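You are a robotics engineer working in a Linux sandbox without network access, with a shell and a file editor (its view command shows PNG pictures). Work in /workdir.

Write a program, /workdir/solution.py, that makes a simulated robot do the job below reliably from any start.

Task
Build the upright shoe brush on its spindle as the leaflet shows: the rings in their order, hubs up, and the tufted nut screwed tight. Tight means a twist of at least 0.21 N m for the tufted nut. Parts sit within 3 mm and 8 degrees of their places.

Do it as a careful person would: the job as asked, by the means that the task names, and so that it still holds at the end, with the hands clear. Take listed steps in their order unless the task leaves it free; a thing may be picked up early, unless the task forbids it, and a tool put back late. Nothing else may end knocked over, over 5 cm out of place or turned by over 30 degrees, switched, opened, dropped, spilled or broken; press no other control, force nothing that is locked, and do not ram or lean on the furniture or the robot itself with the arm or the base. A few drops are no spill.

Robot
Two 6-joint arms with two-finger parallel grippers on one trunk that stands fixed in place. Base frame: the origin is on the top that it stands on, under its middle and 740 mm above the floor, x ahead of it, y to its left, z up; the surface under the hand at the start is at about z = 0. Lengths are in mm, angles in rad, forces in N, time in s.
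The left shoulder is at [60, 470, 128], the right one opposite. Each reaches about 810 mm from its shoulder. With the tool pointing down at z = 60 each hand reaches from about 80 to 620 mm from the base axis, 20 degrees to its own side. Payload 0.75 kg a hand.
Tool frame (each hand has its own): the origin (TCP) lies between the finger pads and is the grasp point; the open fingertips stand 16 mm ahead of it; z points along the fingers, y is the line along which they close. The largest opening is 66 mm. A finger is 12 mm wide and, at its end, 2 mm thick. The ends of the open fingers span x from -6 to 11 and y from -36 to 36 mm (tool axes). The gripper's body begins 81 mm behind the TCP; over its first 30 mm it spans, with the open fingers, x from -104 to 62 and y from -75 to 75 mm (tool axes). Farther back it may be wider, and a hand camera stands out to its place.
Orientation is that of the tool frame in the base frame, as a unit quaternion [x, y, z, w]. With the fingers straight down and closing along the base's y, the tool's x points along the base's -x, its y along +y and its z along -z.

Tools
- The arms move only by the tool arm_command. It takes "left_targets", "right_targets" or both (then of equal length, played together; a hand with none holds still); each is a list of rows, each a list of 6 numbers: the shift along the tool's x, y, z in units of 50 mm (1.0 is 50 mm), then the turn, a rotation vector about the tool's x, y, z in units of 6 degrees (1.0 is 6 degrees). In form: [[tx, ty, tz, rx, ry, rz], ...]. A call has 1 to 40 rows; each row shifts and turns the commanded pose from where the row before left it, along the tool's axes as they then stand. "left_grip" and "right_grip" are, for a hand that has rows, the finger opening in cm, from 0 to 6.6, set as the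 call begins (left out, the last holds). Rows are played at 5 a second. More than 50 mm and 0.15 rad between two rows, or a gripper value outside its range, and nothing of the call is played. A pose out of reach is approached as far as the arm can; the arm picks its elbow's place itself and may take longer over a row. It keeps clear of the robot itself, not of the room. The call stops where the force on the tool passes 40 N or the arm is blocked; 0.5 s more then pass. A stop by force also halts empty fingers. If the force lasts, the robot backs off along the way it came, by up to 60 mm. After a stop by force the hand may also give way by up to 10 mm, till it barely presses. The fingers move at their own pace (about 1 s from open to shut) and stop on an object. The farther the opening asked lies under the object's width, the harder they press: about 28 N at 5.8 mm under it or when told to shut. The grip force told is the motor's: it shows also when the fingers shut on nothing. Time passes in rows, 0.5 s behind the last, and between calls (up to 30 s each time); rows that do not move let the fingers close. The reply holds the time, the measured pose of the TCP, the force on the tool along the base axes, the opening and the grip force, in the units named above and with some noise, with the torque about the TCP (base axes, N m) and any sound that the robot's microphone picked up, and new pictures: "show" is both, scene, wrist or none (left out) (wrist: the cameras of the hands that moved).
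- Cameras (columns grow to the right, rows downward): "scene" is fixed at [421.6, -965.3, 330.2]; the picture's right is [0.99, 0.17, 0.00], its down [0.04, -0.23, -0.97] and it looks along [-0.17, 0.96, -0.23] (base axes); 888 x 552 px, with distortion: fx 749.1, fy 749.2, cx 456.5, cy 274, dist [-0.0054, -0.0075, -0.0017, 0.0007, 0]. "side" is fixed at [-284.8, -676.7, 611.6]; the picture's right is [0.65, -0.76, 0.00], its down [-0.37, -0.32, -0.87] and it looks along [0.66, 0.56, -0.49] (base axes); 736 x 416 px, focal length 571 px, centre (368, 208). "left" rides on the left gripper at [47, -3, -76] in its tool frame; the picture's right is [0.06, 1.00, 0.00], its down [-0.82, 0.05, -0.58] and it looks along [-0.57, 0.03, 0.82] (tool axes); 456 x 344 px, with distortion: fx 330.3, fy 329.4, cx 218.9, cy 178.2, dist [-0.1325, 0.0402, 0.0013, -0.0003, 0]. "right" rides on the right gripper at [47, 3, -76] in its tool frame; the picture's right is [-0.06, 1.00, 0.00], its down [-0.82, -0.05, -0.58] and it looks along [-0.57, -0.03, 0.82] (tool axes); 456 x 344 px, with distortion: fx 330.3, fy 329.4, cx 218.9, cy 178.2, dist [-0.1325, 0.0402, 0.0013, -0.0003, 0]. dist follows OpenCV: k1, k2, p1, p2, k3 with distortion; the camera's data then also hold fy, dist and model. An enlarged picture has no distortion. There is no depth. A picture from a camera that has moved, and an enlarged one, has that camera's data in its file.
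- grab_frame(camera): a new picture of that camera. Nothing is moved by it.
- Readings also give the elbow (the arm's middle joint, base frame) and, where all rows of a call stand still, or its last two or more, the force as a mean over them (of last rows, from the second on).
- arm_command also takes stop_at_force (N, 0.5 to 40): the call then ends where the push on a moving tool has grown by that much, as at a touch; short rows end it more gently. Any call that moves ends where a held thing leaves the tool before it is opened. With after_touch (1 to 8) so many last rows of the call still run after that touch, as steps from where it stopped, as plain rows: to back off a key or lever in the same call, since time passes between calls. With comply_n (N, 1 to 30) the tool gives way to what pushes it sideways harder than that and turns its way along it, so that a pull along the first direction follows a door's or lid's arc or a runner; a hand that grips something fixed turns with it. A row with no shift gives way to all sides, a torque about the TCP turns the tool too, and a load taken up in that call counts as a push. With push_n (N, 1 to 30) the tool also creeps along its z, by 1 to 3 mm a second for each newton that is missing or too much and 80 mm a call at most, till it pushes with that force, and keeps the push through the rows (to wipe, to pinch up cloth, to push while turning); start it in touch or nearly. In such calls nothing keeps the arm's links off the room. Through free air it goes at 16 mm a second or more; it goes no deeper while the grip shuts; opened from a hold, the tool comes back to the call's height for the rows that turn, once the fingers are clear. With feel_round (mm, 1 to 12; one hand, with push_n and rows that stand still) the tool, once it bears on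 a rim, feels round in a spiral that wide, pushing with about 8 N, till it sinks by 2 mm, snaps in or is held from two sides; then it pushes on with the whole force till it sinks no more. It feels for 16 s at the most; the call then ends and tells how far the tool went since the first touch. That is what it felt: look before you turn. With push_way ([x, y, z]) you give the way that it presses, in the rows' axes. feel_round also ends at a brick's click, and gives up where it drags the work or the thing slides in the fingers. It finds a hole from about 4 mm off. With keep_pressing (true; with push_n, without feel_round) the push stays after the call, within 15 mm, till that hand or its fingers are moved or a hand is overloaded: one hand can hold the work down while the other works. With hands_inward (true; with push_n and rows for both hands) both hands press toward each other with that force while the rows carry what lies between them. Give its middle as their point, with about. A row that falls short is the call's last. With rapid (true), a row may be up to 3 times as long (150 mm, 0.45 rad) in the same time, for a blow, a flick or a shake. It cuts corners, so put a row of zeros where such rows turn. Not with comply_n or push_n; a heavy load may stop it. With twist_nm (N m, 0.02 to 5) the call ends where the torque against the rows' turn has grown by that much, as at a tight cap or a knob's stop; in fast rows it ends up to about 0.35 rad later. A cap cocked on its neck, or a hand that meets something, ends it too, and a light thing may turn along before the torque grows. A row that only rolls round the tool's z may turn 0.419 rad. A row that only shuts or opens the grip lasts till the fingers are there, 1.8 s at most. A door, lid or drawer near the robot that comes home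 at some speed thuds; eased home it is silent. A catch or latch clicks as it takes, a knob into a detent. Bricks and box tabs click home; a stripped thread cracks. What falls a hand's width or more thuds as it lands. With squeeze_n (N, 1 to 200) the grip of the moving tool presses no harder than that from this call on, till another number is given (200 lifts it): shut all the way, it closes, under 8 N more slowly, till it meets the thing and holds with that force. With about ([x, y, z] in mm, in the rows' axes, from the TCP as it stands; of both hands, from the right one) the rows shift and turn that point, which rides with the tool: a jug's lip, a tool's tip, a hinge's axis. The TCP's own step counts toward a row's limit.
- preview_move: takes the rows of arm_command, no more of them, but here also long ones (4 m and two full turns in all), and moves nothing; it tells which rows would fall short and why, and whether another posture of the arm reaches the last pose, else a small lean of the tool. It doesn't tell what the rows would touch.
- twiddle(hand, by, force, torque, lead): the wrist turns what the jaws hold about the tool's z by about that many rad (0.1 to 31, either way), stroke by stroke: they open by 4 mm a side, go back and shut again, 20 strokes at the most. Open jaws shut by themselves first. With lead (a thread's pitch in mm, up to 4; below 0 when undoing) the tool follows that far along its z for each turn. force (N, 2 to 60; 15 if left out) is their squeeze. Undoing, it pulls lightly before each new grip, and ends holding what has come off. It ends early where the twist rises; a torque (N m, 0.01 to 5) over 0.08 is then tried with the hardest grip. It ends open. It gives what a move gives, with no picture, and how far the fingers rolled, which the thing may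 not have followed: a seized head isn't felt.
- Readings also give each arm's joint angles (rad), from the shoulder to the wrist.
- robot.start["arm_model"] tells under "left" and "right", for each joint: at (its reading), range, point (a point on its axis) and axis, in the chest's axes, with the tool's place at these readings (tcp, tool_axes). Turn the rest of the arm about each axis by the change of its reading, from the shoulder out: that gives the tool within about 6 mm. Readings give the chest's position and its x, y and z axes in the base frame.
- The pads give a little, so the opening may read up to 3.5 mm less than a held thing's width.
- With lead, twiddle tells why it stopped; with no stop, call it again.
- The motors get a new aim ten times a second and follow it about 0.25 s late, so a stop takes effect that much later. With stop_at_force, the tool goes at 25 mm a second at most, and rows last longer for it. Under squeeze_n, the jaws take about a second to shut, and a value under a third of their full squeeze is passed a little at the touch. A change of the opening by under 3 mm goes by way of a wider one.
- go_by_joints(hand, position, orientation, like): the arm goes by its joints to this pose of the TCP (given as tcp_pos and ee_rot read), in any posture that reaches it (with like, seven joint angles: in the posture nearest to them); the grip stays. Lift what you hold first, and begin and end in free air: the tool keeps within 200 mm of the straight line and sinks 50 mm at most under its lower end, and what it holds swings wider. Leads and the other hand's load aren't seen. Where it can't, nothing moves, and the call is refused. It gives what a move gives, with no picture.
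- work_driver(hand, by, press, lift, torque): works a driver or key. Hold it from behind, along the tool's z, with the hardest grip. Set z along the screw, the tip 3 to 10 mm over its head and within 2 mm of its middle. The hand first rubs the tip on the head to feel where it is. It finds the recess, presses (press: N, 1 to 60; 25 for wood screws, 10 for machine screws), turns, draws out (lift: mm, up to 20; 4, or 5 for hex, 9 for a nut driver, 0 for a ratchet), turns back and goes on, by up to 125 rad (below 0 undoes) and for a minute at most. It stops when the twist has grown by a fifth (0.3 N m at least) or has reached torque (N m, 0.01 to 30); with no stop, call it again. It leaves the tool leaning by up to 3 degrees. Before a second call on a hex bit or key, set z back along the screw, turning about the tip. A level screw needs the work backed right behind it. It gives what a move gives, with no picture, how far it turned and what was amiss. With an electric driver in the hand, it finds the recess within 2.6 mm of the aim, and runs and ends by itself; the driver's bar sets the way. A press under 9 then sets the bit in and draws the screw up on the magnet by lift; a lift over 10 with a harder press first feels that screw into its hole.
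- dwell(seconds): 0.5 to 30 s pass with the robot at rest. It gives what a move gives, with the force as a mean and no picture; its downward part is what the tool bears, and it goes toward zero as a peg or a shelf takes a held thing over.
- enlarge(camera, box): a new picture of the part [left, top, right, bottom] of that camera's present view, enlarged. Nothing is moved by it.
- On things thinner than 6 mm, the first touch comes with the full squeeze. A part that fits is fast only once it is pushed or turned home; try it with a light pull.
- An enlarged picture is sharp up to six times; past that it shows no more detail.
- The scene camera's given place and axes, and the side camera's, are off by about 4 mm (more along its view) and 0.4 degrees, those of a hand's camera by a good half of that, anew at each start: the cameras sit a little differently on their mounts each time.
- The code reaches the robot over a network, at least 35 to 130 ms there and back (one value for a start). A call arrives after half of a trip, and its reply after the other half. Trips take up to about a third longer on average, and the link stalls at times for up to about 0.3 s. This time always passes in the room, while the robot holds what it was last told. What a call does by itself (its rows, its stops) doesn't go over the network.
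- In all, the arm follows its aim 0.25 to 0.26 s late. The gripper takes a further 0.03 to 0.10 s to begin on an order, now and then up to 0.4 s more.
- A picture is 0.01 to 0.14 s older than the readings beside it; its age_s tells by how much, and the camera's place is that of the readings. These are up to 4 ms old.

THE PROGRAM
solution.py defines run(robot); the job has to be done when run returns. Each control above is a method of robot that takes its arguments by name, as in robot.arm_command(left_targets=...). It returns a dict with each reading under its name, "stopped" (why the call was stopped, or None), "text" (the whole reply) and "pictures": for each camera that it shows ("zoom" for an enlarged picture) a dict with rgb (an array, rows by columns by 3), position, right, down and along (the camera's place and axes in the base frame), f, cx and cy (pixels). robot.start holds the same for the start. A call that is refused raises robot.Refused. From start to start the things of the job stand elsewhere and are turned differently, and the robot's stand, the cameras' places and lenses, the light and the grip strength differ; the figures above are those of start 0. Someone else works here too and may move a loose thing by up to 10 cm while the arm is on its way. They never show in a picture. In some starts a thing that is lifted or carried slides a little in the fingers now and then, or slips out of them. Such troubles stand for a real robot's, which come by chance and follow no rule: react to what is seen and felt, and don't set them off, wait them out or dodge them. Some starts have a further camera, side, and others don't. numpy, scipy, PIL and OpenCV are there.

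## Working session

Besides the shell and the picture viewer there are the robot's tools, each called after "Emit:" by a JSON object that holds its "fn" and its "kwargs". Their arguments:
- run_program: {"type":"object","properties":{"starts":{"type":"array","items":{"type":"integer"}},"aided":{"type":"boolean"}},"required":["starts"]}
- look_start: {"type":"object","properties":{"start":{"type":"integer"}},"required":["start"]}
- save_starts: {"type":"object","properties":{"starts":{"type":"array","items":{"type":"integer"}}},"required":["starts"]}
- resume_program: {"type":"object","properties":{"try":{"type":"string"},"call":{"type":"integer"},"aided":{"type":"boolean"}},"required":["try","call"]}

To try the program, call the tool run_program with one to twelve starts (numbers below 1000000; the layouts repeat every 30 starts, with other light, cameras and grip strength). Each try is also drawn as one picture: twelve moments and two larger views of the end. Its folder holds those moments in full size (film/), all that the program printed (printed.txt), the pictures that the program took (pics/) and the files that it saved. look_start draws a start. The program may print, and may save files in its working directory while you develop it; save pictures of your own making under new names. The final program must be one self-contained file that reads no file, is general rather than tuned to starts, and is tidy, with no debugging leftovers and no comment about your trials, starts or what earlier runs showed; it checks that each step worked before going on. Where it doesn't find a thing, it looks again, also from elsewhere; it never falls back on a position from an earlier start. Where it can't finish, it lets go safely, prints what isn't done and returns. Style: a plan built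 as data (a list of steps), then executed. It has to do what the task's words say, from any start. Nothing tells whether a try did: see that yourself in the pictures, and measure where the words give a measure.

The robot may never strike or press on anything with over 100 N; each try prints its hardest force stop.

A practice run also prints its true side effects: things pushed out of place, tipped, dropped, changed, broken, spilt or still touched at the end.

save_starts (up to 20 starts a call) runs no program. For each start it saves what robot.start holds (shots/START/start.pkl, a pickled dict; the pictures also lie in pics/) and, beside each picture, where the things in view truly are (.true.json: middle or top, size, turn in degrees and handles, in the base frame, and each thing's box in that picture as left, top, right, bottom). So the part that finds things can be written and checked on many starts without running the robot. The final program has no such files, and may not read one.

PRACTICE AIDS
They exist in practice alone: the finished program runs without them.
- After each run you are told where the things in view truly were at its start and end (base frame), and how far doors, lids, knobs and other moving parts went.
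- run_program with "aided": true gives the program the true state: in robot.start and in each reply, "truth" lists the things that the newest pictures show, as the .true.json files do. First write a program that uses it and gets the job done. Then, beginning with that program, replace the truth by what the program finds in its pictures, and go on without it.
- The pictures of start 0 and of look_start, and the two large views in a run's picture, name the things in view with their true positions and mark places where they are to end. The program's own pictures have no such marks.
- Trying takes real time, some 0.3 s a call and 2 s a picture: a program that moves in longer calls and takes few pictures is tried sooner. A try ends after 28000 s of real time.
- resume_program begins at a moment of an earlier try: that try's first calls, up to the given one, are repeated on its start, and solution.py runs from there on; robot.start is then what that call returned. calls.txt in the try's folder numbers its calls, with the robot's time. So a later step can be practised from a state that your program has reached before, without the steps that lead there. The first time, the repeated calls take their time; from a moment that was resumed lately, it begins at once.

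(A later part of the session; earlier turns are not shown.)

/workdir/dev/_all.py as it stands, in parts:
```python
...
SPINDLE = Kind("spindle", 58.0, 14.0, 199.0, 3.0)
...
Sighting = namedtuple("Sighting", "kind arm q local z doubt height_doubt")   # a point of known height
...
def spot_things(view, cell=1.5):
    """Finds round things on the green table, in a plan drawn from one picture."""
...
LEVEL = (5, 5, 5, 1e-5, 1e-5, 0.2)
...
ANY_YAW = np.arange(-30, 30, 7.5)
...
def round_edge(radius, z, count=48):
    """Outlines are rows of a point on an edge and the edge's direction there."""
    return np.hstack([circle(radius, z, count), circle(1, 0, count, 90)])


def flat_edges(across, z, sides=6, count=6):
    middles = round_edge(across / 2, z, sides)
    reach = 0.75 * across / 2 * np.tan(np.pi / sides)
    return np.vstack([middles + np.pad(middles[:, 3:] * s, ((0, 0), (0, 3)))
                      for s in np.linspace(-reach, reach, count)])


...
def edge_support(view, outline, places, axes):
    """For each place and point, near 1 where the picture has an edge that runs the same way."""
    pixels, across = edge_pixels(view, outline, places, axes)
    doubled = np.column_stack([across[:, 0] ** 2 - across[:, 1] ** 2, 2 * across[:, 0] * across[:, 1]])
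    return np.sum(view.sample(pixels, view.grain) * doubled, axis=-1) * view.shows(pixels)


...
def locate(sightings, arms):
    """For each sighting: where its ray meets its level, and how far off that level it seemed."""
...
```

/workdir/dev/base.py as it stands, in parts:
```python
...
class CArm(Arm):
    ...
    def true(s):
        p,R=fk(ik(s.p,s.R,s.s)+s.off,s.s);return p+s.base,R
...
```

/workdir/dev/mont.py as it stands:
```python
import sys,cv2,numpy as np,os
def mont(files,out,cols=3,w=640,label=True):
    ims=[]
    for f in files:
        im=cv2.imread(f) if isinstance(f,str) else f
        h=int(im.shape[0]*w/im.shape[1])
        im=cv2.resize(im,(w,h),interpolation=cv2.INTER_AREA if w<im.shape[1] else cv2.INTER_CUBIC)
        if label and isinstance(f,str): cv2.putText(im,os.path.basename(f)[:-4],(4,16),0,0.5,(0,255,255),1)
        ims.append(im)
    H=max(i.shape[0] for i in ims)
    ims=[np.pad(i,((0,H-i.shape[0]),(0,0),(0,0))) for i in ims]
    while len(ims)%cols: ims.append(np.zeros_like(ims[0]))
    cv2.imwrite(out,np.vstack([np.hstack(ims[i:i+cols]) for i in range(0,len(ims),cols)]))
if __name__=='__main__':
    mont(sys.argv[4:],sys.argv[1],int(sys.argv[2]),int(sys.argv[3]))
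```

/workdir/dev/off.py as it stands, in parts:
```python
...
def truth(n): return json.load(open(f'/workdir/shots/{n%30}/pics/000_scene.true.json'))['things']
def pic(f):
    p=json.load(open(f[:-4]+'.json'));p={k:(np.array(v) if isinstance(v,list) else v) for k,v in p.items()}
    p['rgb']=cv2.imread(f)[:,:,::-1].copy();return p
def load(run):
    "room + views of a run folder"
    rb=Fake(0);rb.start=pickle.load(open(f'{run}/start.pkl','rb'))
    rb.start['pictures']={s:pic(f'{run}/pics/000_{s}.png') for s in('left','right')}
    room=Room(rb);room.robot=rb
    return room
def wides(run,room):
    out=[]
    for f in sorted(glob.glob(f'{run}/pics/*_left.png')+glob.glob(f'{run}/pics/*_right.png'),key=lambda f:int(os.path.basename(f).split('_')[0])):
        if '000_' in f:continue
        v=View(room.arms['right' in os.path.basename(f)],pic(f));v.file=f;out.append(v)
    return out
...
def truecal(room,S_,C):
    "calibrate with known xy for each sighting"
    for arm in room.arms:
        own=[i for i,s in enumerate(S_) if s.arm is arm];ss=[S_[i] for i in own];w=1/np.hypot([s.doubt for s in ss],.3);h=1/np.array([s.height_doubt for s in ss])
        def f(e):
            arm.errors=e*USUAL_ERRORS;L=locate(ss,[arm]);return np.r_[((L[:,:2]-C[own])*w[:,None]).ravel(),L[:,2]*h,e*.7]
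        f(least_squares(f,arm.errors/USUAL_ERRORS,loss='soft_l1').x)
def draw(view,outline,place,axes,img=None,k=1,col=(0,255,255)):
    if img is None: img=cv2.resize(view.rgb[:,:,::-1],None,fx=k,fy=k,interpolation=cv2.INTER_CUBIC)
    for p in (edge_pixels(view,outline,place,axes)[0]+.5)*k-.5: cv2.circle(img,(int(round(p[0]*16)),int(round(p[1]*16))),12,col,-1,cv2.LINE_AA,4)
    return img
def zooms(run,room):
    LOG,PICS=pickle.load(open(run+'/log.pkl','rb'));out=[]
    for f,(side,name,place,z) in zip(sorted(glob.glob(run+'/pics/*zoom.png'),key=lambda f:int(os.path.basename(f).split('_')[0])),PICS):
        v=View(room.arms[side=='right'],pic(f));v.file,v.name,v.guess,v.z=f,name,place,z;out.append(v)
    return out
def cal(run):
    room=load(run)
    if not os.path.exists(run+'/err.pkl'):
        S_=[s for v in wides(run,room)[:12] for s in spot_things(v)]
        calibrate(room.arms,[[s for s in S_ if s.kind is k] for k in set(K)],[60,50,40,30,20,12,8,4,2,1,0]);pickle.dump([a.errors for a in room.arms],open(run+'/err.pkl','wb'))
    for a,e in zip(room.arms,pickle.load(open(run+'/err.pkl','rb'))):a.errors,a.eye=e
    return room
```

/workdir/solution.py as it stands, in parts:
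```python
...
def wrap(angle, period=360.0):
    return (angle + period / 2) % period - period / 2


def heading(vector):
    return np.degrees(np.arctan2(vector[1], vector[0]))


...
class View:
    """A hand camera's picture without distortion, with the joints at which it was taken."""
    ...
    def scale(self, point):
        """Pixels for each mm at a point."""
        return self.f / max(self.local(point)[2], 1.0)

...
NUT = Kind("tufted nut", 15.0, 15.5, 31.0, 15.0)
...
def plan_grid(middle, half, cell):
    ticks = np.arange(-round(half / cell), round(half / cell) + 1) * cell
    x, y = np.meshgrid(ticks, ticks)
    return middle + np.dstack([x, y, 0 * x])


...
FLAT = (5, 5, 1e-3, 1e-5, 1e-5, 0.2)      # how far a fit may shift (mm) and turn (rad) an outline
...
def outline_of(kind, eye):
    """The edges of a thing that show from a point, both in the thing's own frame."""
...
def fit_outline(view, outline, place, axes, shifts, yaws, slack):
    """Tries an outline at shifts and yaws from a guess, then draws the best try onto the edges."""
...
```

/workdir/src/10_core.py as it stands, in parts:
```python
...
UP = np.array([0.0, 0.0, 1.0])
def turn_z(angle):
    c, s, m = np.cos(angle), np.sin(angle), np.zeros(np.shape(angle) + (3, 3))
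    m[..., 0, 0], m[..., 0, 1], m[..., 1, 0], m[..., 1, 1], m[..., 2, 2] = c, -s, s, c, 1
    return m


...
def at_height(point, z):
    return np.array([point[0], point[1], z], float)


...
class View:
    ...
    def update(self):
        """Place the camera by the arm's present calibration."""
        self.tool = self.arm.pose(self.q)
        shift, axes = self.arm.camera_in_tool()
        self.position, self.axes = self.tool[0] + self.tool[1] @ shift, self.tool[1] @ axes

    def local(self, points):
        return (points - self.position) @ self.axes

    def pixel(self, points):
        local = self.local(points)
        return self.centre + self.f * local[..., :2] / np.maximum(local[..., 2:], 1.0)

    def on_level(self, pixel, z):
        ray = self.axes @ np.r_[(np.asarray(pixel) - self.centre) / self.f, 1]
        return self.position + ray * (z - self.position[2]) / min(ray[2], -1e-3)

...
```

View /workdir/start0/pics/000_scene.png

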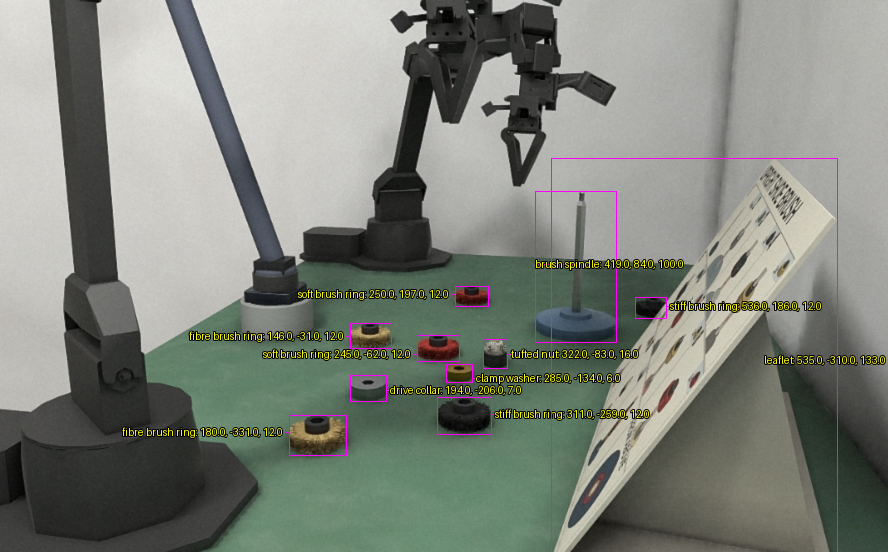

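```bash
cd /workdir && cat dev/base.py dev/x_noise.py; ls runs/017_start4 runs/018_start4; ls shots/*/pics/000_side.png | wc -l
cd dev && python - <<'E'
from off import *
for n in range(30):
    T=truth(n)
    print(n,' '.join('%s(%d,%d)'%(t['name'].split()[0][:2],*t['centre'][:2]) for t in T))
E
```

```text
import numpy as np, pickle, time
from scipy.spatial.transform import Rotation as Rot
np.set_printoptions(precision=2,suppress=True,linewidth=200)
def rz(a):
    c,s=np.cos(a),np.sin(a);return np.array([[c,-s,0],[s,c,0],[0,0,1.]])
def ry(a):
    c,s=np.cos(a),np.sin(a);return np.array([[c,0,s],[0,1.,0],[-s,0,c]])
def ori(yaw,tilt=0):
    # yaw: heading of tool +x (camera side); tilt>0: fingers point toward the heading, camera on top
    return rz(np.radians(yaw+180))@ry(np.pi+np.radians(tilt))
UP,FORE,HAND,KINK=np.hypot(300,60),300.,199.7,np.arctan2(60,300)
def fk(q,s):
    A=rz(s*q[0]);B=A@ry(q[1]+q[2]);R=B@rz(s*q[3])@ry(q[4])@rz(s*q[5])
    return np.array([60,-s*470,128.])+A@ry(q[1]+KINK)[:,2]*UP+B[:,2]*FORE+R[:,2]*HAND,R
def ik(p,R,s):
    w=p-R[:,2]*HAND-np.array([60,-s*470,128.]);d=np.linalg.norm(w)
    if d>UP+FORE-0.5:return None
    a=np.arctan2(w[1],w[0]);b=np.arctan2(np.hypot(w[0],w[1]),w[2])-np.arccos((UP**2+d*d-FORE**2)/(2*UP*d))-KINK
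    c=np.arccos((d*d-UP**2-FORE**2)/(2*UP*FORE))+KINK
    M=(rz(a)@ry(b+c)).T@R
    return np.array([s*a,b,c,s*np.arctan2(M[1,2],M[0,2]),np.arccos(M[2,2]),s*np.arctan2(M[2,1],-M[2,0])])
LOG=[]
class Arm:
    def __init__(s,robot,side):
        s.robot=robot;s.side=side;s.s=1 if side=='right' else -1;s.cp=s.cR=None;s.tag='';s.take(robot.start)
    def take(s,r):
        s.r=r;s.p=np.array(r[s.side+'_tcp_pos']);s.R=Rot.from_quat(r[s.side+'_ee_rot']).as_matrix()
        s.q=np.delete(np.array(r[s.side+'_joint angles']),2);s.F=np.array(r.get(s.side+'_mean force',r[s.side+'_wrist_force']));s.T=np.array(r[s.side+'_ft_torque']);s.w=r[s.side+'_grip_width']
        LOG.append(dict(side=s.side,tag=s.tag,p=s.p,R=s.R,q=s.q,F=s.F,T=s.T,w=s.w,cp=s.cp,cR=s.cR,truth=r.get('truth'),t=r['time_s'],stopped=r['stopped']))
        if r['stopped']:print('STOP',r['stopped'])
        ex=[l for l in r['text'].split('\n') if not l.startswith(('left_','right_','chest','time_s','left joints','right joints'))]
        if ex:print('   TXT',ex)
        return r
    def rows(s,rows,grip=None,**k):
        k[s.side+'_targets']=[[float(x) for x in r] for r in rows]
        if grip is not None:k[s.side+'_grip']=grip/10
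        return s.take(s.robot.arm_command(**k))
    def cmd(s,p,R=None,step=25,rstep=6,hold=0,**k):
        R=s.cR if R is None else R
        d=np.array(p,float)-s.cp;rv=Rot.from_matrix(s.cR.T@R).as_rotvec()
        n=int(min(40-hold,max(1,np.ceil(np.linalg.norm(d)/step),np.ceil(np.degrees(np.linalg.norm(rv))/rstep))))
        rows=[];Rc=s.cR
        for i in range(n):
            rows.append(list(Rc.T@d/n/50)+list(np.degrees(rv)/n/6));Rc=Rc@Rot.from_rotvec(rv/n).as_matrix()
        s.cp,s.cR=np.array(p,float),R
        return s.rows(rows+[[0]*6]*hold,**k)
    def move(s,p,R,n=1,**k):
        for i in range(n):
            r=s.cmd(s.cp+p-s.p,Rot.from_matrix(s.cR@s.R.T@R).as_matrix(),**k)
        return r
    def err(s,p,R): return s.p-p,np.degrees(Rot.from_matrix(s.R@R.T).as_rotvec())
    def joints(s,p,R,**k):
        q=ik(np.array(p,float),R,s.s);old=s.cp,s.cR
        s.cp,s.cR=np.array(p,float),R
        try:
            return s.take(s.robot.go_by_joints(hand=s.side,position=[float(x) for x in p],orientation=[float(x) for x in Rot.from_matrix(R).as_quat()],like=[float(x) for x in np.insert(q,2,0)]))
        except s.robot.Refused as e:
            s.cp,s.cR=old;print('REFUSED',e)
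def save(): pickle.dump(LOG,open('log.pkl','wb'))
FR=np.array([5,10,8,3,3,6])*1e-3
def frames(q,s):
    A=rz(s*q[0]);B=A@ry(q[1]+q[2]);W=B@rz(s*q[3]);R=W@ry(q[4])@rz(s*q[5])
    sh=np.array([60,-s*470,128.]);el=sh+A@ry(q[1]+KINK)[:,2]*UP;wr=el+B[:,2]*FORE
    return [sh,sh,el,wr,wr,wr],[s*A[:,2],A[:,1],A[:,1],s*B[:,2],W[:,1],s*R[:,2]],R
def grav(q,s):
    P,AX,R=frames(q,s)
    M=[(0.79,P[1]+(P[2]-P[1])*.68,1),(0.32,P[2]+(P[3]-P[2])*.35,2),(0.41,P[2]+(P[3]-P[2])*.84,3),(0.115,P[3]+R[:,2]*47,4),(0.6,P[3]+R@[-24,0,108],5)]
    return np.array([sum(np.cross(c-P[j],[0,0,-9.81*m])@AX[j] for m,c,k in M if k>=j)/1000 for j in range(6)])
SAG=np.array([0,2.9,2.9,22,21,0])*1e-3
class CArm(Arm):
    off=np.zeros(6);base=np.zeros(3)
    def true(s):
        p,R=fk(ik(s.p,s.R,s.s)+s.off,s.s);return p+s.base,R
    def qof(s,p,R): return ik(np.array(p)-s.base,R,s.s)-s.off
    def path(L,qs,**k):
        rows=[]
        for q in qs:
            p,R=fk(q,L.s);rows.append(list(L.cR.T@(p-L.cp)/50)+list(np.degrees(Rot.from_matrix(L.cR.T@R).as_rotvec())/6));L.cp,L.cR=p,R
        return L.rows(rows,**k)
    def far(s,p,R):
        q=s.qof(p,R);return s.joints(*fk(q-SAG*grav(q,s.s),s.s))
    def fine(s,p,R,tol=.7,n=4):
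        p=np.array(p,float);q=s.qof(p,R);d=np.where(s.qof(p-[0,0,5],R)-q<-1e-5,-1,1);s.bias=FR*d
        for i in range(n):
            qc=q-SAG*grav(q,s.s)+s.bias
            b=qc-d*(2*FR+.006)
            s.path([b,b,qc]);e=s.true()[0]-p;print('  fine',e)
            if np.abs(e).max()<tol:break
            s.bias=s.bias-(ik(s.p,s.R,s.s)-q)*(1 if i==0 else .6)
    def line(s,p0,p1,R,step=5,**k):
        n=max(1,int(np.ceil(np.linalg.norm(np.array(p1)-p0)/step)))
        qs=[s.qof(np.array(p0)+(np.array(p1)-p0)*(i+1)/n,R) for i in range(n)]
        return s.path([q-SAG*grav(q,s.s)+s.bias for q in qs],**k)
def zoom(robot,sc,P,half,cam='scene'):
    d=np.array(P)-sc['position'];z=d@sc['along'];u=sc['cx']+sc['f']*(d@sc['right'])/z;v=sc['cy']+sc['f']*(d@sc['down'])/z;h=half*sc['f']/z
    return robot.enlarge(camera=cam,box=[int(u-h),int(v-h),int(u+h),int(v+h)])
def tr(r,i): t=r['truth'][i];return t['centre'],t['yaw'],t['tilt']

def run(robot):
    np.set_printoptions(precision=1,suppress=True,linewidth=200)
    out=open('out.txt','w')
    room=Room(robot);arm=room.arms[0]
    arm.play([arm.q+np.array([0,-.3,0,0,.15,0])*s for s in (.33,.66,1)]);arm.aim=None
    T=[0]
    _n=arm.note
    def note(r):T[0]=r['time_s'];return _n(r)
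    arm.note=note
    for P,R in [(np.array([380,200,270.]),tool_axes(-10,28)),(np.array([250,300,270.]),tool_axes(120,0))]:
        q=arm.need(P,R);room.travel(arm,q)
        way=np.where(arm.solve(P-UP*5,R)-arm.solve(P,R)<-1e-5,-1,1);lead=STICTION*way
        for i in range(5):
            arm.swing(q+lead-way*(2*STICTION+.008));ok=arm.swing(q+lead);print('settle',ok,T[0],arm.pose()[0]-P,np.round((arm.q-q)*1000,1),file=out)
            lead=lead+(q-arm.q)*(.9 if i==0 else .6)
        for i in range(1,7):
            q=arm.need(P-UP*15*i,R);ok=arm.swing(q+lead);print('down',ok,T[0],arm.pose()[0]-P+UP*15*i,np.round((arm.q-q)*1000,1),file=out)
    out.close()
runs/017_start4:
calls.txt
film
film.png
log.pkl
printed.txt
solution.py

runs/018_start4:
calls.txt
film
film.png
log.pkl
pics
printed.txt
solution.py
40
0 br(419,84) dr(194,-206) st(311,-259) fi(146,-31) st(536,186) so(245,-62) fi(180,-331) so(250,197) cl(285,-134) tu(322,-83) le(535,-310)
1 br(264,87) dr(120,-140) st(198,-181) fi(92,-14) st(126,98) so(-80,-93) fi(126,-267) so(182,360) cl(84,224) tu(176,-354) le(391,-249)
2 br(241,-3) dr(217,-337) st(6,-128) fi(403,68) st(251,174) so(108,-112) fi(296,-214) so(150,328) cl(332,248) tu(413,209) le(492,-249)
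3 br(233,-27) dr(215,-207) st(140,-160) fi(230,152) st(329,253) so(24,-187) fi(77,74) so(98,-70) cl(380,145) tu(22,212) le(437,-258)
4 br(310,53) dr(217,-266) st(280,-76) fi(276,259) st(151,296) so(143,41) fi(307,-236) so(448,316) cl(346,220) tu(416,79) le(539,-209)
5 br(170,100) dr(296,-161) st(221,-336) fi(170,-26) st(283,367) so(97,-292) fi(190,-147) so(390,174) cl(428,281) tu(299,54) le(478,-235)
6 br(364,2) dr(260,-171) st(335,-114) fi(357,199) st(580,193) so(514,34) fi(334,-262) so(404,369) cl(264,127) tu(232,-2) le(581,-259)
7 br(499,84) dr(228,22) st(318,-113) fi(132,246) st(517,263) so(410,-71) fi(302,-323) so(344,78) cl(373,311) tu(365,223) le(585,-279)
8 br(109,278) dr(144,-207) st(253,-338) fi(281,45) st(298,142) so(103,-29) fi(119,-316) so(334,265) cl(218,-88) tu(43,-223) le(427,-275)
9 br(259,-33) dr(89,-29) st(417,86) fi(275,369) st(456,197) so(144,79) fi(214,-297) so(110,210) cl(361,183) tu(85,-155) le(475,-224)
10 br(453,98) dr(247,-67) st(375,-311) fi(451,260) st(369,284) so(258,154) fi(111,-189) so(283,56) cl(471,-42) tu(266,268) le(550,-328)
11 br(368,65) dr(222,147) st(411,-220) fi(343,257) st(462,422) so(307,-255) fi(247,-90) so(427,284) cl(398,-87) tu(233,10) le(598,-198)
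12 br(377,-73) dr(336,-314) st(366,-227) fi(317,239) st(461,172) so(261,-263) fi(199,-87) so(166,47) cl(448,85) tu(264,39) le(598,-248)
13 br(272,55) dr(350,194) st(169,-116) fi(435,112) st(453,317) so(252,-70) fi(62,-137) so(153,90) cl(136,280) tu(236,170) le(482,-188)
14 br(334,-16) dr(157,-32) st(116,-155) fi(460,46) st(456,315) so(325,148) fi(324,-304) so(168,143) cl(458,190) tu(312,-131) le(539,-234)
15 br(354,65) dr(347,-137) st(276,-241) fi(231,150) st(379,295) so(250,14) fi(131,-42) so(281,391) cl(455,187) tu(545,106) le(556,-187)
16 br(284,36) dr(187,211) st(126,-8) fi(165,100) st(313,180) so(214,-102) fi(143,-202) so(416,62) cl(232,340) tu(86,59) le(498,-248)
17 br(325,34) dr(185,-25) st(318,-103) fi(289,167) st(267,403) so(158,-132) fi(178,116) so(205,319) cl(240,-111) tu(274,-255) le(510,-274)
18 br(320,-2) dr(300,-154) st(251,-351) fi(467,226) st(336,275) so(393,-230) fi(129,-113) so(289,159) cl(576,171) tu(363,158) le(563,-166)
19 br(390,9) dr(274,62) st(179,-374) fi(429,236) st(284,188) so(180,-42) fi(107,-212) so(105,248) cl(90,3) tu(212,68) le(472,-306)
20 br(380,183) dr(147,15) st(50,-150) fi(107,236) st(342,412) so(217,96) fi(157,-167) so(152,364) cl(341,62) tu(117,-64) le(440,-209)
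21 br(288,-77) dr(130,-102) st(341,-336) fi(363,74) st(152,229) so(447,-7) fi(261,-277) so(307,161) cl(259,-176) tu(54,-206) le(531,-303)
22 br(427,136) dr(290,142) st(313,-77) fi(400,381) st(373,269) so(319,-173) fi(329,16) so(131,30) cl(286,393) tu(79,182) le(548,-198)
23 br(238,19) dr(91,-148) st(212,-169) fi(425,133) st(386,229) so(307,-343) fi(68,-237) so(187,317) cl(208,133) tu(115,-19) le(475,-289)
24 br(436,42) dr(253,-151) st(304,-256) fi(314,256) st(277,160) so(259,7) fi(129,-187) so(138,8) cl(192,-112) tu(340,-159) le(530,-296)
25 br(179,-2) dr(362,167) st(300,-230) fi(148,208) st(247,204) so(324,82) fi(167,-127) so(271,291) cl(78,181) tu(447,194) le(504,-222)
26 br(297,85) dr(315,-194) st(257,-331) fi(417,167) st(258,316) so(328,-109) fi(146,-46) so(267,408) cl(472,81) tu(154,-183) le(518,-211)
27 br(87,-157) dr(280,18) st(335,-218) fi(331,232) st(443,181) so(235,98) fi(245,-119) so(151,162) cl(566,154) tu(338,309) le(521,-172)
28 br(397,210) dr(214,-87) st(339,-250) fi(342,44) st(163,117) so(300,-141) fi(148,-234) so(257,169) cl(261,331) tu(68,-65) le(548,-198)
29 br(275,5) dr(97,8) st(274,-332) fi(206,-117) st(318,250) so(408,64) fi(181,-203) so(210,143) cl(289,160) tu(164,-52) le(483,-237)
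```

```bash
cd /workdir && sed -n '/^def tr(r/,$p' runs/017_start4/solution.py; echo ------; cat runs/017_start4/printed.txt | cut -c1-170 | head -70; echo -----; sed -n '/^def tr(r/,$p' runs/018_start4/solution.py; cat runs/018_start4/printed.txt | cut -c1-170 | head -50; cat runs/022_start7/out.txt
```

```text
def tr(r,i): t=r['truth'][i];return t['centre'],t['yaw'],t['tilt']
def run(robot):
  try:
    L=CArm(robot,'left');t0=time.time()
    print(L.w,L.q)
    L.rows([[0,0,0,0,0,3.5]]*4,grip=0);q0=L.q[5];a=0
    for st in [6]*3+[3]*6+[1.5]*26:
        L.rows([[0,0,0,0,0,st/6]]);a+=st
        print(a,round(a+np.degrees(L.q[5]-q0),2),L.w,L.T[2],L.p,*tr(L.r,9),*tr(L.r,0))
        if L.r['stopped']:break
  finally: save()
------
28.1 [1.   0.46 0.99 0.06 1.7  2.61]
6 -0.42 28.1 0.15 [308.8  57.2 206.4] [309.0, 53.0, 205.0] -41.0 0 [309.0, 53.0, 100.0] -85.0 0
12 -0.32 28.1 0.17 [308.7  57.2 206.4] [309.0, 53.0, 205.0] -47.0 0 [309.0, 53.0, 100.0] -85.0 0
18 -0.62 28.1 0.11 [308.2  57.  206.4] [308.0, 53.0, 205.0] -53.0 0 [308.0, 52.0, 100.0] -86.0 0
21 -0.43 28.1 0.16 [307.9  56.8 206.3] [308.0, 53.0, 205.0] -56.0 0 [308.0, 52.0, 100.0] -86.0 0
24 -0.41 28.1 0.22 [306.4  56.1 206.3] [306.0, 52.0, 205.0] -59.0 0 [306.0, 52.0, 100.0] -88.0 0
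27 -0.22 28.1 0.23 [305.3  56.2 206.2] [305.0, 52.0, 204.0] -62.0 0 [305.0, 52.0, 100.0] -89.0 0
30 -0.31 28.1 0.25 [305.3  56.2 206.1] [305.0, 52.0, 204.0] -65.0 0 [305.0, 52.0, 100.0] -89.0 0
33 -0.0 28.1 0.3 [305.3  56.2 206.1] [305.0, 52.0, 204.0] -68.0 0 [305.0, 52.0, 100.0] -89.0 0
36 -0.33 28.1 0.29 [305.3  56.1 206.1] [305.0, 52.0, 204.0] -71.0 0 [305.0, 52.0, 100.0] -89.0 0
37.5 -0.09 28.1 0.39 [305.2  56.1 206.1] [305.0, 52.0, 204.0] -72.0 0 [305.0, 52.0, 100.0] -89.0 0
39.0 -0.13 28.1 0.36 [305.2  56.1 206.1] [305.0, 52.0, 204.0] -74.0 0 [305.0, 52.0, 100.0] -89.0 0
40.5 0.11 28.1 0.43 [305.2  56.1 206.1] [305.0, 52.0, 204.0] -75.0 0 [305.0, 52.0, 100.0] -89.0 0
42.0 0.17 28.1 0.39 [305.1  56.2 206.1] [305.0, 52.0, 204.0] -76.0 0 [305.0, 52.0, 100.0] -89.0 0
43.5 0.18 28.1 0.43 [305.   56.2 206.1] [305.0, 52.0, 204.0] -78.0 0 [305.0, 52.0, 100.0] -89.0 0
45.0 0.31 28.4 0.43 [305.   56.2 206.1] [305.0, 52.0, 204.0] -79.0 0 [305.0, 52.0, 100.0] -90.0 0
46.5 0.09 28.4 0.43 [305.   56.2 206.1] [305.0, 52.0, 204.0] -81.0 0 [305.0, 52.0, 100.0] -90.0 0
48.0 0.39 28.4 0.45 [304.9  56.2 206.1] [305.0, 52.0, 204.0] -82.0 0 [305.0, 52.0, 100.0] -90.0 0
49.5 -0.0 28.4 0.43 [304.9  56.2 206.1] [305.0, 52.0, 204.0] -84.0 0 [305.0, 52.0, 100.0] -90.0 0
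51.0 0.29 28.4 0.43 [304.9  56.2 206.1] [305.0, 52.0, 204.0] -85.0 0 [305.0, 52.0, 100.0] -90.0 0
52.5 0.3 28.4 0.55 [304.5  56.1 206.1] [305.0, 52.0, 204.0] -85.0 0 [305.0, 52.0, 100.0] -90.0 0
54.0 -0.03 28.4 0.47 [304.2  56.3 206.1] [305.0, 52.0, 204.0] -85.0 0 [305.0, 52.0, 100.0] -90.0 0
55.5 0.27 28.4 0.43 [304.1  56.5 206.1] [305.0, 52.0, 204.0] -85.0 0 [305.0, 52.0, 100.0] -90.0 0
57.0 -0.01 28.8 0.43 [303.9  57.  206.2] [305.0, 52.0, 204.0] -85.0 0 [305.0, 52.0, 100.0] -90.0 0
58.5 0.17 28.8 0.4 [303.8  57.2 206.2] [305.0, 52.0, 204.0] -85.0 0 [305.0, 52.0, 100.0] -90.0 0
60.0 0.07 28.8 0.37 [303.6  57.5 206.2] [305.0, 52.0, 204.0] -85.0 0 [305.0, 52.0, 100.0] -90.0 0
61.5 -0.09 28.8 0.37 [304.   57.7 206.1] [305.0, 52.0, 204.0] -86.0 0 [305.0, 52.0, 100.0] -90.0 0
63.0 -0.2 28.8 0.37 [304.5  58.  206.1] [306.0, 52.0, 204.0] -86.0 0 [306.0, 52.0, 100.0] -91.0 0
64.5 -0.19 28.8 0.32 [305.1  58.4 206.1] [307.0, 52.0, 204.0] -87.0 0 [307.0, 52.0, 100.0] -92.0 0
66.0 -0.23 28.8 0.3 [305.2  58.7 206.2] [307.0, 52.0, 204.0] -87.0 0 [307.0, 52.0, 100.0] -92.0 0
67.5 -0.28 28.4 0.2 [305.4  58.9 206.2] [307.0, 52.0, 204.0] -87.0 0 [307.0, 52.0, 100.0] -92.0 0
69.0 -0.39 28.4 0.27 [306.   59.3 206.4] [308.0, 52.0, 204.0] -88.0 0 [308.0, 52.0, 100.0] -93.0 0
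70.5 -0.09 28.4 0.39 [306.3  59.7 206.4] [308.0, 52.0, 204.0] -89.0 0 [308.0, 53.0, 100.0] -93.0 0
72.0 -0.42 28.4 0.22 [306.8  60.  206.2] [309.0, 52.0, 204.0] -89.0 0 [309.0, 52.0, 100.0] -94.0 0
73.5 -0.3 28.4 0.27 [307.6  60.4 206.2] [310.0, 52.0, 204.0] -90.0 0 [310.0, 52.0, 100.0] -95.0 0
75.0 -0.11 28.1 0.28 [307.5  60.8 206.2] [310.0, 52.0, 204.0] -90.0 0 [310.0, 52.0, 100.0] -95.0 0
-----
def tr(r,i): t=r['truth'][i];return t['centre'],t['yaw'],t['tilt']
def run(robot):
  try:
    L=CArm(robot,'left');t0=time.time()
    sc=robot.grab_frame(camera='scene')['pictures']['scene']
    L.off=np.radians([1.05,.13,-.51,-3.28,-.52,0]);L.base=np.array([-4,-2.9,-2.]);G=np.array([0,0,2.])
    R=ori(-84+90-120,48)
    u=np.array([-250,417,0])/486.
    P=lambda z,d=0:np.array([310,53,z])+u*d-R@G
    L.far(P(230),R);L.fine(P(220),R,tol=2)
    L.line(P(220),P(120),R,step=15);zoom(robot,sc,[310,53,120],150)
    L.line(P(120),P(68),R,step=15);print(L.true()[0]-P(68));zoom(robot,sc,[310,53,120],150)
    L.rows([[0]*6]*3,grip=0);print(L.w,L.F,tr(L.r,0))
    d0=0
    for d in [5,10,15,20,30,50,70,85,78]:
        L.line(P(68,d0),P(68,d),R,step=3);d0=d;print(d,L.true()[0]-P(68,d),L.w,L.F,L.T,tr(L.r,0))
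        if L.r['stopped']:break
    zoom(robot,sc,[310,53,120],150)
    L.rows([[0]*6]*3,grip=40);print(L.w,L.F,tr(L.r,0))
    L.line(P(68,d),P(240,d),R,step=15)
    print('real',time.time()-t0)
  finally: save()
  fine [0.99 0.19 1.63]
[-0.48 -0.29  0.99]
11.9 [-0.32  1.38  2.98] ([310.0, 53.0, 100.0], -84.0, 0)
5 [ 2.72 -4.53 -0.81] 11.9 [ 11.8 -10.2   1.3] [ 0.03  0.07 -0.13] ([310.0, 53.0, 100.0], -84.0, 0)
10 [ 4.21 -7.14 -0.69] 11.9 [ 15.  -17.8  -0.2] [ 0.08  0.08 -0.11] ([309.0, 54.0, 100.0], -83.0, 0)
15 [ 4.16 -6.98 -0.85] 11.9 [ 14.3 -15.    0. ] [ 0.1   0.05 -0.2 ] ([306.0, 59.0, 100.0], -83.0, 0)
20 [ 3.86 -6.88 -0.84] 11.9 [ 14.6 -16.7   0.5] [ 0.09  0.01 -0.01] ([303.0, 63.0, 100.0], -83.0, 0)
30 [ 3.78 -7.85 -0.81] 11.9 [ 14.1 -17.7   0.8] [ 0.03  0.1  -0.08] ([298.0, 71.0, 100.0], -83.0, 0)
50 [ 3.01 -7.21 -0.67] 11.9 [ 12.7 -16.7   0.3] [ 0.07 -0.06  0.08] ([286.0, 88.0, 100.0], -83.0, 0)
70 [ 2.19 -7.39 -0.58] 11.9 [ 12.6 -16.9   0. ] [ 0.04 -0.03  0.01] ([275.0, 105.0, 100.0], -83.0, 0)
85 [ 2.03 -7.65 -0.65] 11.9 [ 13.2 -16.   -0.8] [ 0.09 -0.18  0.09] ([267.0, 117.0, 100.0], -83.0, 0)
78 [-1.69 -1.63 -0.62] 11.9 [-2.4 -3.6 -0.4] [-0.07 -0.22  0.22] ([267.0, 117.0, 100.0], -83.0, 0)
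40.0 [ 0.91 -1.44  0.06] ([267.0, 117.0, 100.0], -83.0, 0)
real 54.96042490005493
settle True 9.7 [ 0.  -0.8  0.5] [ 3.6 -1.   1.4 -5.8 -4.2 10.3]
settle True 11.4 [0.9 0.  0.3] [ -3.1   5.9  -9.8   4.5   8.9 -12.8]
settle True 13.2 [-0.4  0.3  0.4] [-0.  -3.6  3.5  0.3 -3.2 -2.6]
settle True 14.9 [ 0.1 -0.4 -0. ] [-1.4  0.8 -1.4  4.3 -0.5  1.2]
settle True 16.6 [0.1 0.3 0.5] [ 0.3 -0.8 -0.2 -2.1  0.4  3.7]
down True 17.6 [-0.7 -0.   0.2] [ 1.3 -1.9  1.5 -0.2  0.2 -1.8]
down True 18.5 [-0.6 -0.5  1.4] [ 0.9 -3.3 -0.2  2.2 -1.4 -5. ]
down True 19.4 [-1.1  0.2  2.5] [ 1.3 -7.3  1.4  0.8 -0.2 -4.9]
down True 20.4 [-1.5  0.3  5.4] [  1.9 -14.7   2.2   0.3  -2.2  -3. ]
down True 21.3 [-1.7  0.6  7.3] [  1.7 -20.4   3.7   0.2  -3.4  -1.5]
down True 22.2 [-1.1  0.3  7.7] [  1.2 -19.4   1.2   0.2  -1.9  -0.4]
settle True 28.4 [-0.2 -1.2  1.9] [ 3.5 -1.1 -5.4  0.7  0.3 -0.9]
settle True 30.2 [-0.1  0.3 -0.5] [ 2.8 -1.8  3.3 -4.4 -2.5  6.7]
settle True 31.9 [0.8 0.3 0.4] [-7.6  0.7 -1.9  5.9  0.   0.4]
settle True 33.7 [-0.4  0.2 -0.3] [ 3.5 -1.   1.9 -3.9 -0.  -1.5]
settle True 35.5 [-0.2 -0.8 -0.2] [ 1.3  0.9 -0.1  2.  -1.2  4.3]
down True 36.4 [-0.4 -0.8  0.7] [-1.2  0.1 -2.5  5.9  1.1  2. ]
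down True 37.3 [-0.8 -0.9  0.2] [ 1.3  0.8 -1.3  4.3  1.7  4.2]
down True 38.2 [-0.7 -1.   1.1] [ 2.  -1.4 -2.5  3.5  1.1  4.7]
down True 39.1 [-1.  -0.6  2. ] [ 0.1 -3.7 -3.5  5.5  4.   4.2]
down True 40.0 [-1.2 -0.3  3. ] [ 0.4 -8.3 -3.   4.7  4.2  4.3]
down True 40.9 [-1.4 -0.4  4.2] [  0.7 -14.   -2.1   5.4   2.7   4.2]
```

```bash
cd /workdir/dev && python - <<'E'
from off import *
ims=[]
for n in (1,5,9,14,18,22,27,33):
    J=json.load(open(f'../shots/{n}/pics/000_side.true.json'))['things']
    b=[t for t in J if t['name']=='leaflet'][0]['box'];im=cv2.imread(f'../shots/{n}/pics/000_side.png')
    b=np.clip(np.int32(b),0,9999);ims.append(cv2.resize(im[b[1]:b[3],b[0]:b[2]],(380,330),interpolation=cv2.INTER_CUBIC))
mont(ims,'../view/a.png',4,380)
E
```

```text
(no output)
```

View /workdir/view/a.png

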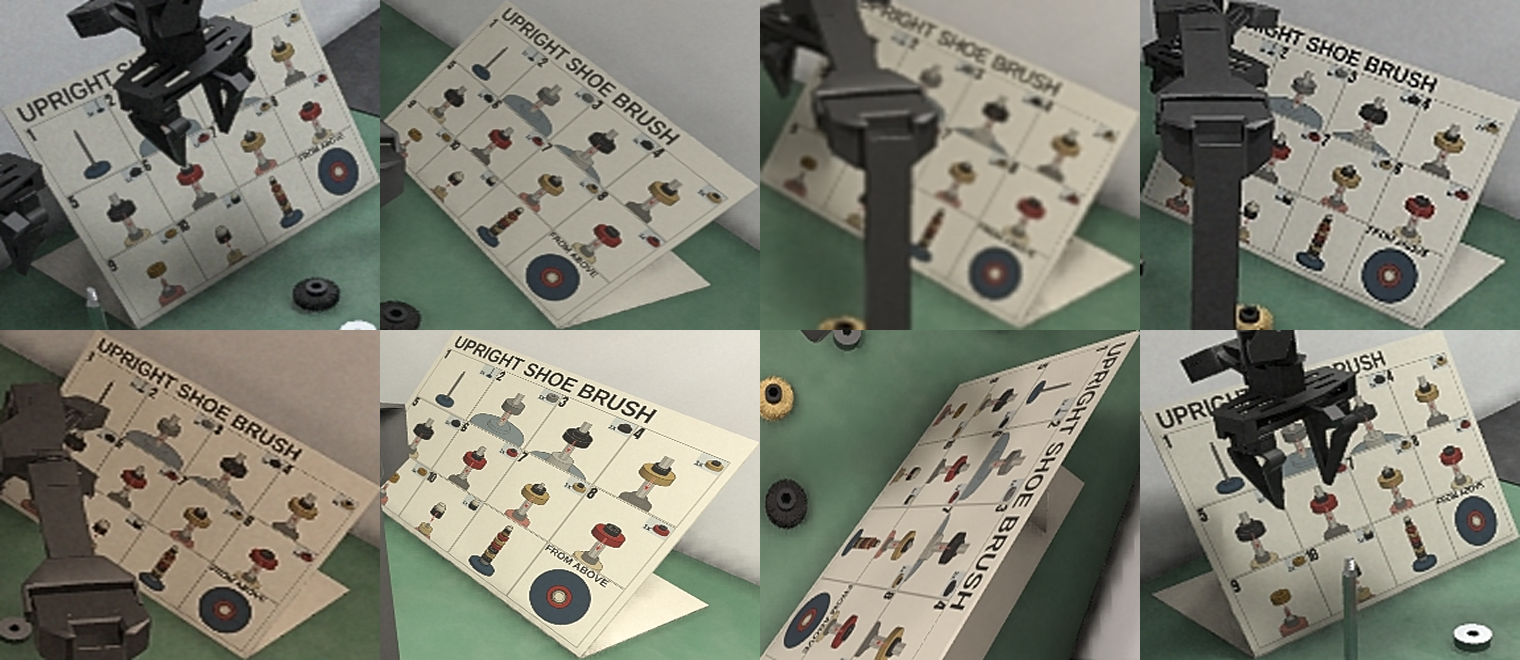

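```bash
cd /workdir && sed -n '/^def tr(r/,$p' runs/015_start4/solution.py; cut -c1-170 runs/015_start4/printed.txt | head -40; cd dev && cat > t_nut.py <<'E'
from off import *
ims=[]
def shrink(v,k):
    p=pic(v.file);p['rgb']=cv2.resize(p['rgb'],None,fx=k,fy=k,interpolation=cv2.INTER_AREA);p['f']*=k;p['cx']=(p['cx']+.5)*k-.5;p['cy']=(p['cy']+.5)*k-.5
    return View(v.arm,p)
for run in sorted(glob.glob('../runs/020_*')):
    n=int(run.split('start')[1]);T=truth(n);room=cal(run)
    for a,e in zip(room.arms,pickle.load(open(run+'/terr.pkl','rb'))):a.errors=e
    for v in zooms(run,room):
        if v.name!='tufted nut':continue
        out=[]
        for k in (1,.5,.35):
            w=shrink(v,k);o=outline_of(NUT,w.position-v.guess)
            f=fit_outline(w,o,v.guess,np.eye(3),plan_grid(0,9,1.5/w.scale(v.guess)),(-10,0,10),FLAT)
            out+=[round(f.support,2),(f.place[:2]-T[9]['centre'][:2]).round(1),round(wrap(heading(f.axes[:,0])-T[9]['yaw'],30))]
            if k==.5:ims.append(draw(v,o,f.place,f.axes))
        print(n,v.rgb.shape,round(v.scale(v.guess),1),*out)
mont(ims,'../view/a.png',4,380)
E
python t_nut.py
```

```text
def tr(r,i): t=r['truth'][i];return t['centre'],t['yaw'],t['tilt']
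def run(robot):
  try:
    L=CArm(robot,'left');t0=time.time()
    sc=robot.grab_frame(camera='scene')['pictures']['scene']
    L.off=np.radians([1.05,.13,-.51,-3.28,-.52,0]);L.base=np.array([-4,-2.9,-2.]);G=np.array([0,0,1.])
    L.rows([[0]*6],grip=42)
    R=ori(121-150,0);zc=211.5
    P=lambda z:np.array([310,53,z])-R@G
    L.far(P(zc+3),R);L.fine(P(zc),R,tol=.6)
    for k in range(13):
        q=ik(L.cp,L.cR,-1)
        L.rows([[0,0,0,0,0,-3.846]]*13,grip=42);L.cR=L.cR@rz(np.radians(-300))
        L.fine(P(tr(L.r,9)[0][2]-.5),ori(121+150,0),tol=.8,n=2)
        L.rows([[0]*6],grip=0);w=L.w
        L.rows([[0,0,0,0,0,3.846]]*13);print(k,w,L.w,L.r['time_s'],L.true()[0]-P(zc),L.F,L.T,L.q[5],tr(L.r,9),tr(L.r,0))
        L.cR=L.cR@rz(np.radians(300))
        if k%4==0:zoom(robot,sc,[310,53,200],40)
        L.rows([[0]*6],grip=42)
    zoom(robot,sc,[310,53,200],40)
    print('real',time.time()-t0)
  finally: save()
0 28.4 28.4 83.2 [-0.57 -0.45 -1.59] [ 1.6 -2.7 -0.4] [-0.05 -0.04  0.15] -2.609 ([310.0, 53.0, 210.0], 104.0, 0) ([310.0, 53.0, 100.0], -84.0, 0)
1 28.1 28.1 94.1 [-0.65 -0.47 -6.1 ] [-2.4  3.8 -2.7] [-0.12 -0.15  0.15] -2.615 ([309.0, 53.0, 209.0], 166.0, 0) ([310.0, 53.0, 100.0], -84.0, 0)
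2 28.4 28.1 104.8 [-1.95 -0.06 -3.61] [ 4.6 -6.9  0.1] [-0.12  0.1   0.16] -2.611 ([310.0, 52.0, 208.0], -133.0, 0) ([310.0, 52.0, 100.0], -84.0, 0)
3 28.1 28.1 115.5 [-1.24 -0.25 -5.56] [  8.7 -14.    3.3] [0.12 0.22 0.08] -2.606 ([310.0, 53.0, 207.0], -72.0, 0) ([310.0, 52.0, 100.0], -84.0, 0)
4 28.1 28.1 126.7 [-0.83 -0.67 -6.98] [-2.1  2.9 -1.5] [-0.25  0.07  0.13] -2.613 ([310.0, 53.0, 206.0], -12.0, 0) ([310.0, 53.0, 100.0], -84.0, 0)
5 28.1 28.1 137.6 [-1.03 -0.45 -6.22] [ 2.7 -5.   0.4] [-0.06 -0.15  0.16] -2.613 ([309.0, 53.0, 205.0], 49.0, 0) ([309.0, 52.0, 100.0], -85.0, 0)
STOP stopped in row 13 (left hand): the held thing left the tool; the commanded pose is now the measured one
   TXT ['stopped in row 13 (left hand): the held thing left the tool; the commanded pose is now the measured one']
6 28.1 0.0 148.2 [18.53 10.16 -2.22] [4.7 1.5 0.3] [ 0.04  0.13 -0.01] -1.892 ([314.0, 46.0, 204.0], -101.0, 0) ([315.0, 46.0, 100.0], -106.0, 0)
   TXT ['left hand out of reach, approached as far as the arm can: row 13 (row 13: joint 6 at its end (1 is at the shoulder); short by 1.0 mm and 0.297 rad)']
Traceback (most recent call last):
  File "solution.py", line 110, in run
    L.fine(P(tr(L.r,9)[0][2]-.5),ori(121+150,0),tol=.8,n=2)
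    ~~~~~~^^^^^^^^^^^^^^^^^^^^^^^^^^^^^^^^^^^^^^^^^^^^^^^^^
  File "solution.py", line 87, in fine
    s.path([b,b,qc]);e=s.true()[0]-p
    ~~~~~~^^^^^^^^^^
  File "solution.py", line 79, in path
    return L.rows(rows,**k)
           ~~~~~~^^^^^^^^^^
  File "solution.py", line 37, in rows
    return s.take(s.robot.arm_command(**k))
                  ~~~~~~~~~~~~~~~~~~~^^^^^
Refused: row 1 steps farther than a row can; nothing moved
10 (347, 456, 3) 5.7 0.44 [-1.8  0.6] 14 0.49 [-2.2 -0.1] -7 0.67 [-1.9  0.6] 15
12 (347, 456, 3) 5.6 0.63 [-2.3 -0. ] 14 0.61 [-2.3  0.1] 15 0.67 [-2.3  0.2] 14
19 (347, 456, 3) 5.3 0.41 [1.6 0.4] 13 0.55 [1.5 0.6] -15 0.6 [1.8 0.4] -13
2 (347, 456, 3) 5.5 0.69 [ 2.1 -0.4] 15 0.75 [ 2.1 -0.4] 14 0.68 [ 2.  -0.4] 15
27 (347, 456, 3) 5.7 0.39 [ 2.7 -1.3] -8 0.39 [ 2.4 -1.9] -7 0.59 [ 2.7 -1.4] -9
3 (347, 456, 3) 5.7 0.29 [-1.8  3.1] 8 0.37 [-1.6  2.4] -2 0.68 [-0.7  2.6] -13
6 (347, 456, 3) 5.5 0.38 [ 1.5 -0.3] -1 0.46 [ 1.3 -0.6] -15 0.62 [ 1.6 -0.4] 0
7 (347, 456, 3) 5.6 0.53 [1.6 1.5] 15 0.71 [1.6 1.5] 15 0.72 [1.6 1.5] 14
```

View /workdir/view/a.png

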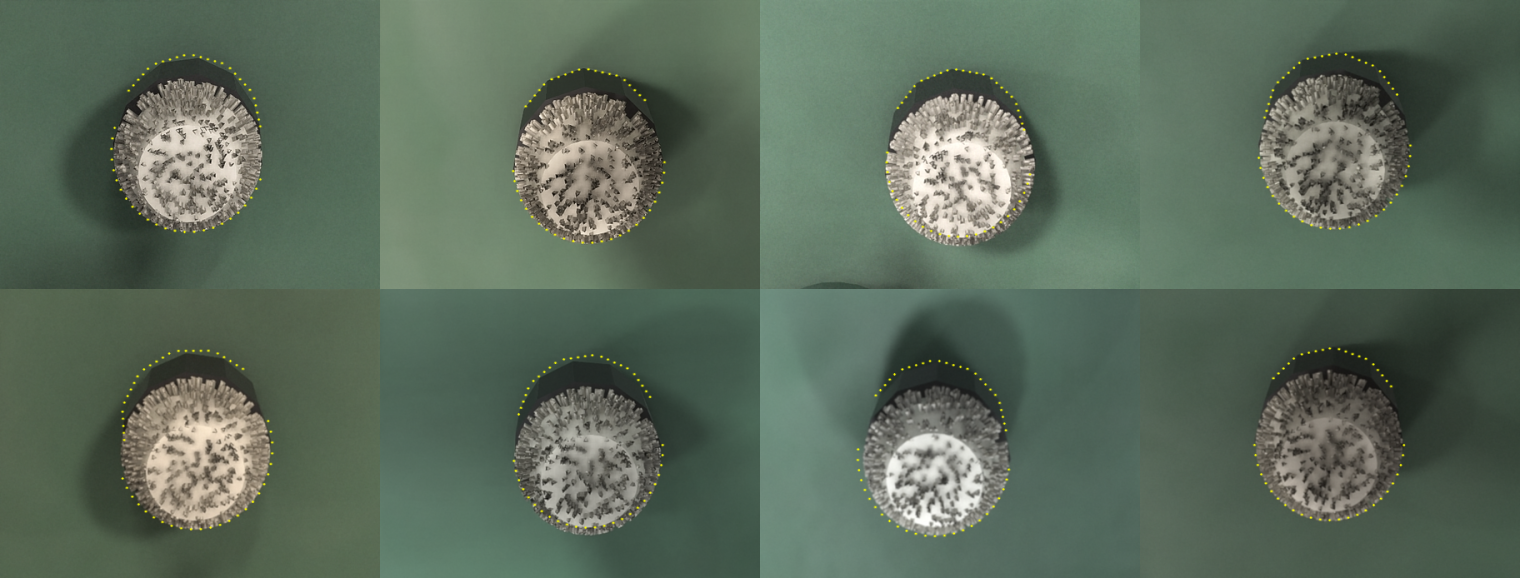

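```bash
cd /workdir/dev && cat > t_nut.py <<'E'
from off import *
ims=[]
for run in sorted(glob.glob('../runs/020_*')):
    n=int(run.split('start')[1]);T=truth(n);room=cal(run)
    C=np.array([t['centre'][:2] for t in T[:10]]);Z=zooms(run,room);KN={k.name:k for k in K}
    S_=[s for v in wides(run,room) for s in spot_things(v) if s.kind not in(SPINDLE,NUT)]
    for v in Z:
        k=KN[v.name]
        if k in(SPINDLE,NUT):continue
        f=fit_outline(v,outline_of(k,v.position-v.guess),v.guess,np.eye(3),plan_grid(0,9,2/v.scale(v.guess)),ANY_YAW,LEVEL)
        if f.support>.5:S_.append(Sighting(k,v.arm,v.q,v.local(f.place+UP*k.height),k.height,.15,1.))
    i=norm(locate(S_,room.arms)[:,None,:2]-C,axis=-1);ok=i.min(1)<15;S_=[s for s,o in zip(S_,ok) if o];truecal(room,S_,C[i.argmin(1)[ok]])
    pickle.dump([a.errors for a in room.arms],open(run+'/terr.pkl','wb'))
    for v in Z:
        if v.name!='tufted nut':continue
        v.update();g=at_height(T[9]['centre'],0)
        best=max((fit_outline(v,round_edge(r,27),g,np.eye(3),plan_grid(0,5,1.5/v.scale(g)),[0],FLAT).support,r) for r in np.arange(9,12,.1))
        f=fit_outline(v,round_edge(best[1],27),g,np.eye(3),plan_grid(0,5,1.5/v.scale(g)),[0],FLAT)
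        px=v.pixel(f.place+UP*27);zs=np.arange(15,40,.1);z=zs[np.argmin([norm((v.on_level(px,z)-g)[:2]) for z in zs])]
        im=draw(v,round_edge(best[1],27),f.place,f.axes)
        def foot(af):
            o=flat_edges(af,0,12,5);return o[np.sum(np.cross(o[:,3:],UP)*(v.position-g-o[:,:3]),axis=1)>0]
        bf=max((edge_support(v,foot(af),g,turn_z(np.radians(y))).mean().round(2),round(af,1),y) for af in np.arange(20,36,.1) for y in range(-15,15,2))
        draw(v,flat_edges(29.5,0,12,5),g,turn_z(np.radians(T[9]['yaw']+15)),im,col=(0,0,255));ims.append(im[30:320,80:380])
        print(n,np.round(best,2),'z',round(z,1),(v.on_level(px,z)-g)[:2],np.array(bf),v.position-g)
mont(ims,'../view/a.png',4,400)
E
python t_nut.py
```

```text
10 [0.66 9.2 ] z 28.1 [0.09 0.07] [ 0.83 29.6  11.  ] [ 21.65 -35.05 148.79]
12 [0.67 9.2 ] z 29.2 [-0.01 -0.06] [ 0.97 29.2   1.  ] [-44.32   8.86 149.34]
19 [0.55 9.3 ] z 30.7 [-0.11  0.21] [ 0.83 28.3  11.  ] [-39.58 -21.31 146.31]
2 [0.6 9.2] z 29.7 [0.1  0.15] [ 0.86 28.6   5.  ] [-33.49  24.26 148.26]
27 [0.58 9.2 ] z 28.4 [-0.3  -0.09] [ 0.89 29.6   7.  ] [ 11.19 -43.88 148.07]
3 [0.64 9.2 ] z 27.6 [-0.03  0.08] [ 0.79 30.   -1.  ] [-48.96  -4.95 145.67]
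6 [0.75 9.3 ] z 29.5 [ 0.1  -0.05] [ 0.7 28.8  1. ] [ 15.81  43.29 148.92]
7 [0.72 9.3 ] z 30.9 [-0.11 -0.14] [ 0.69 28.4   5.  ] [-34.17  28.07 150.56]
```

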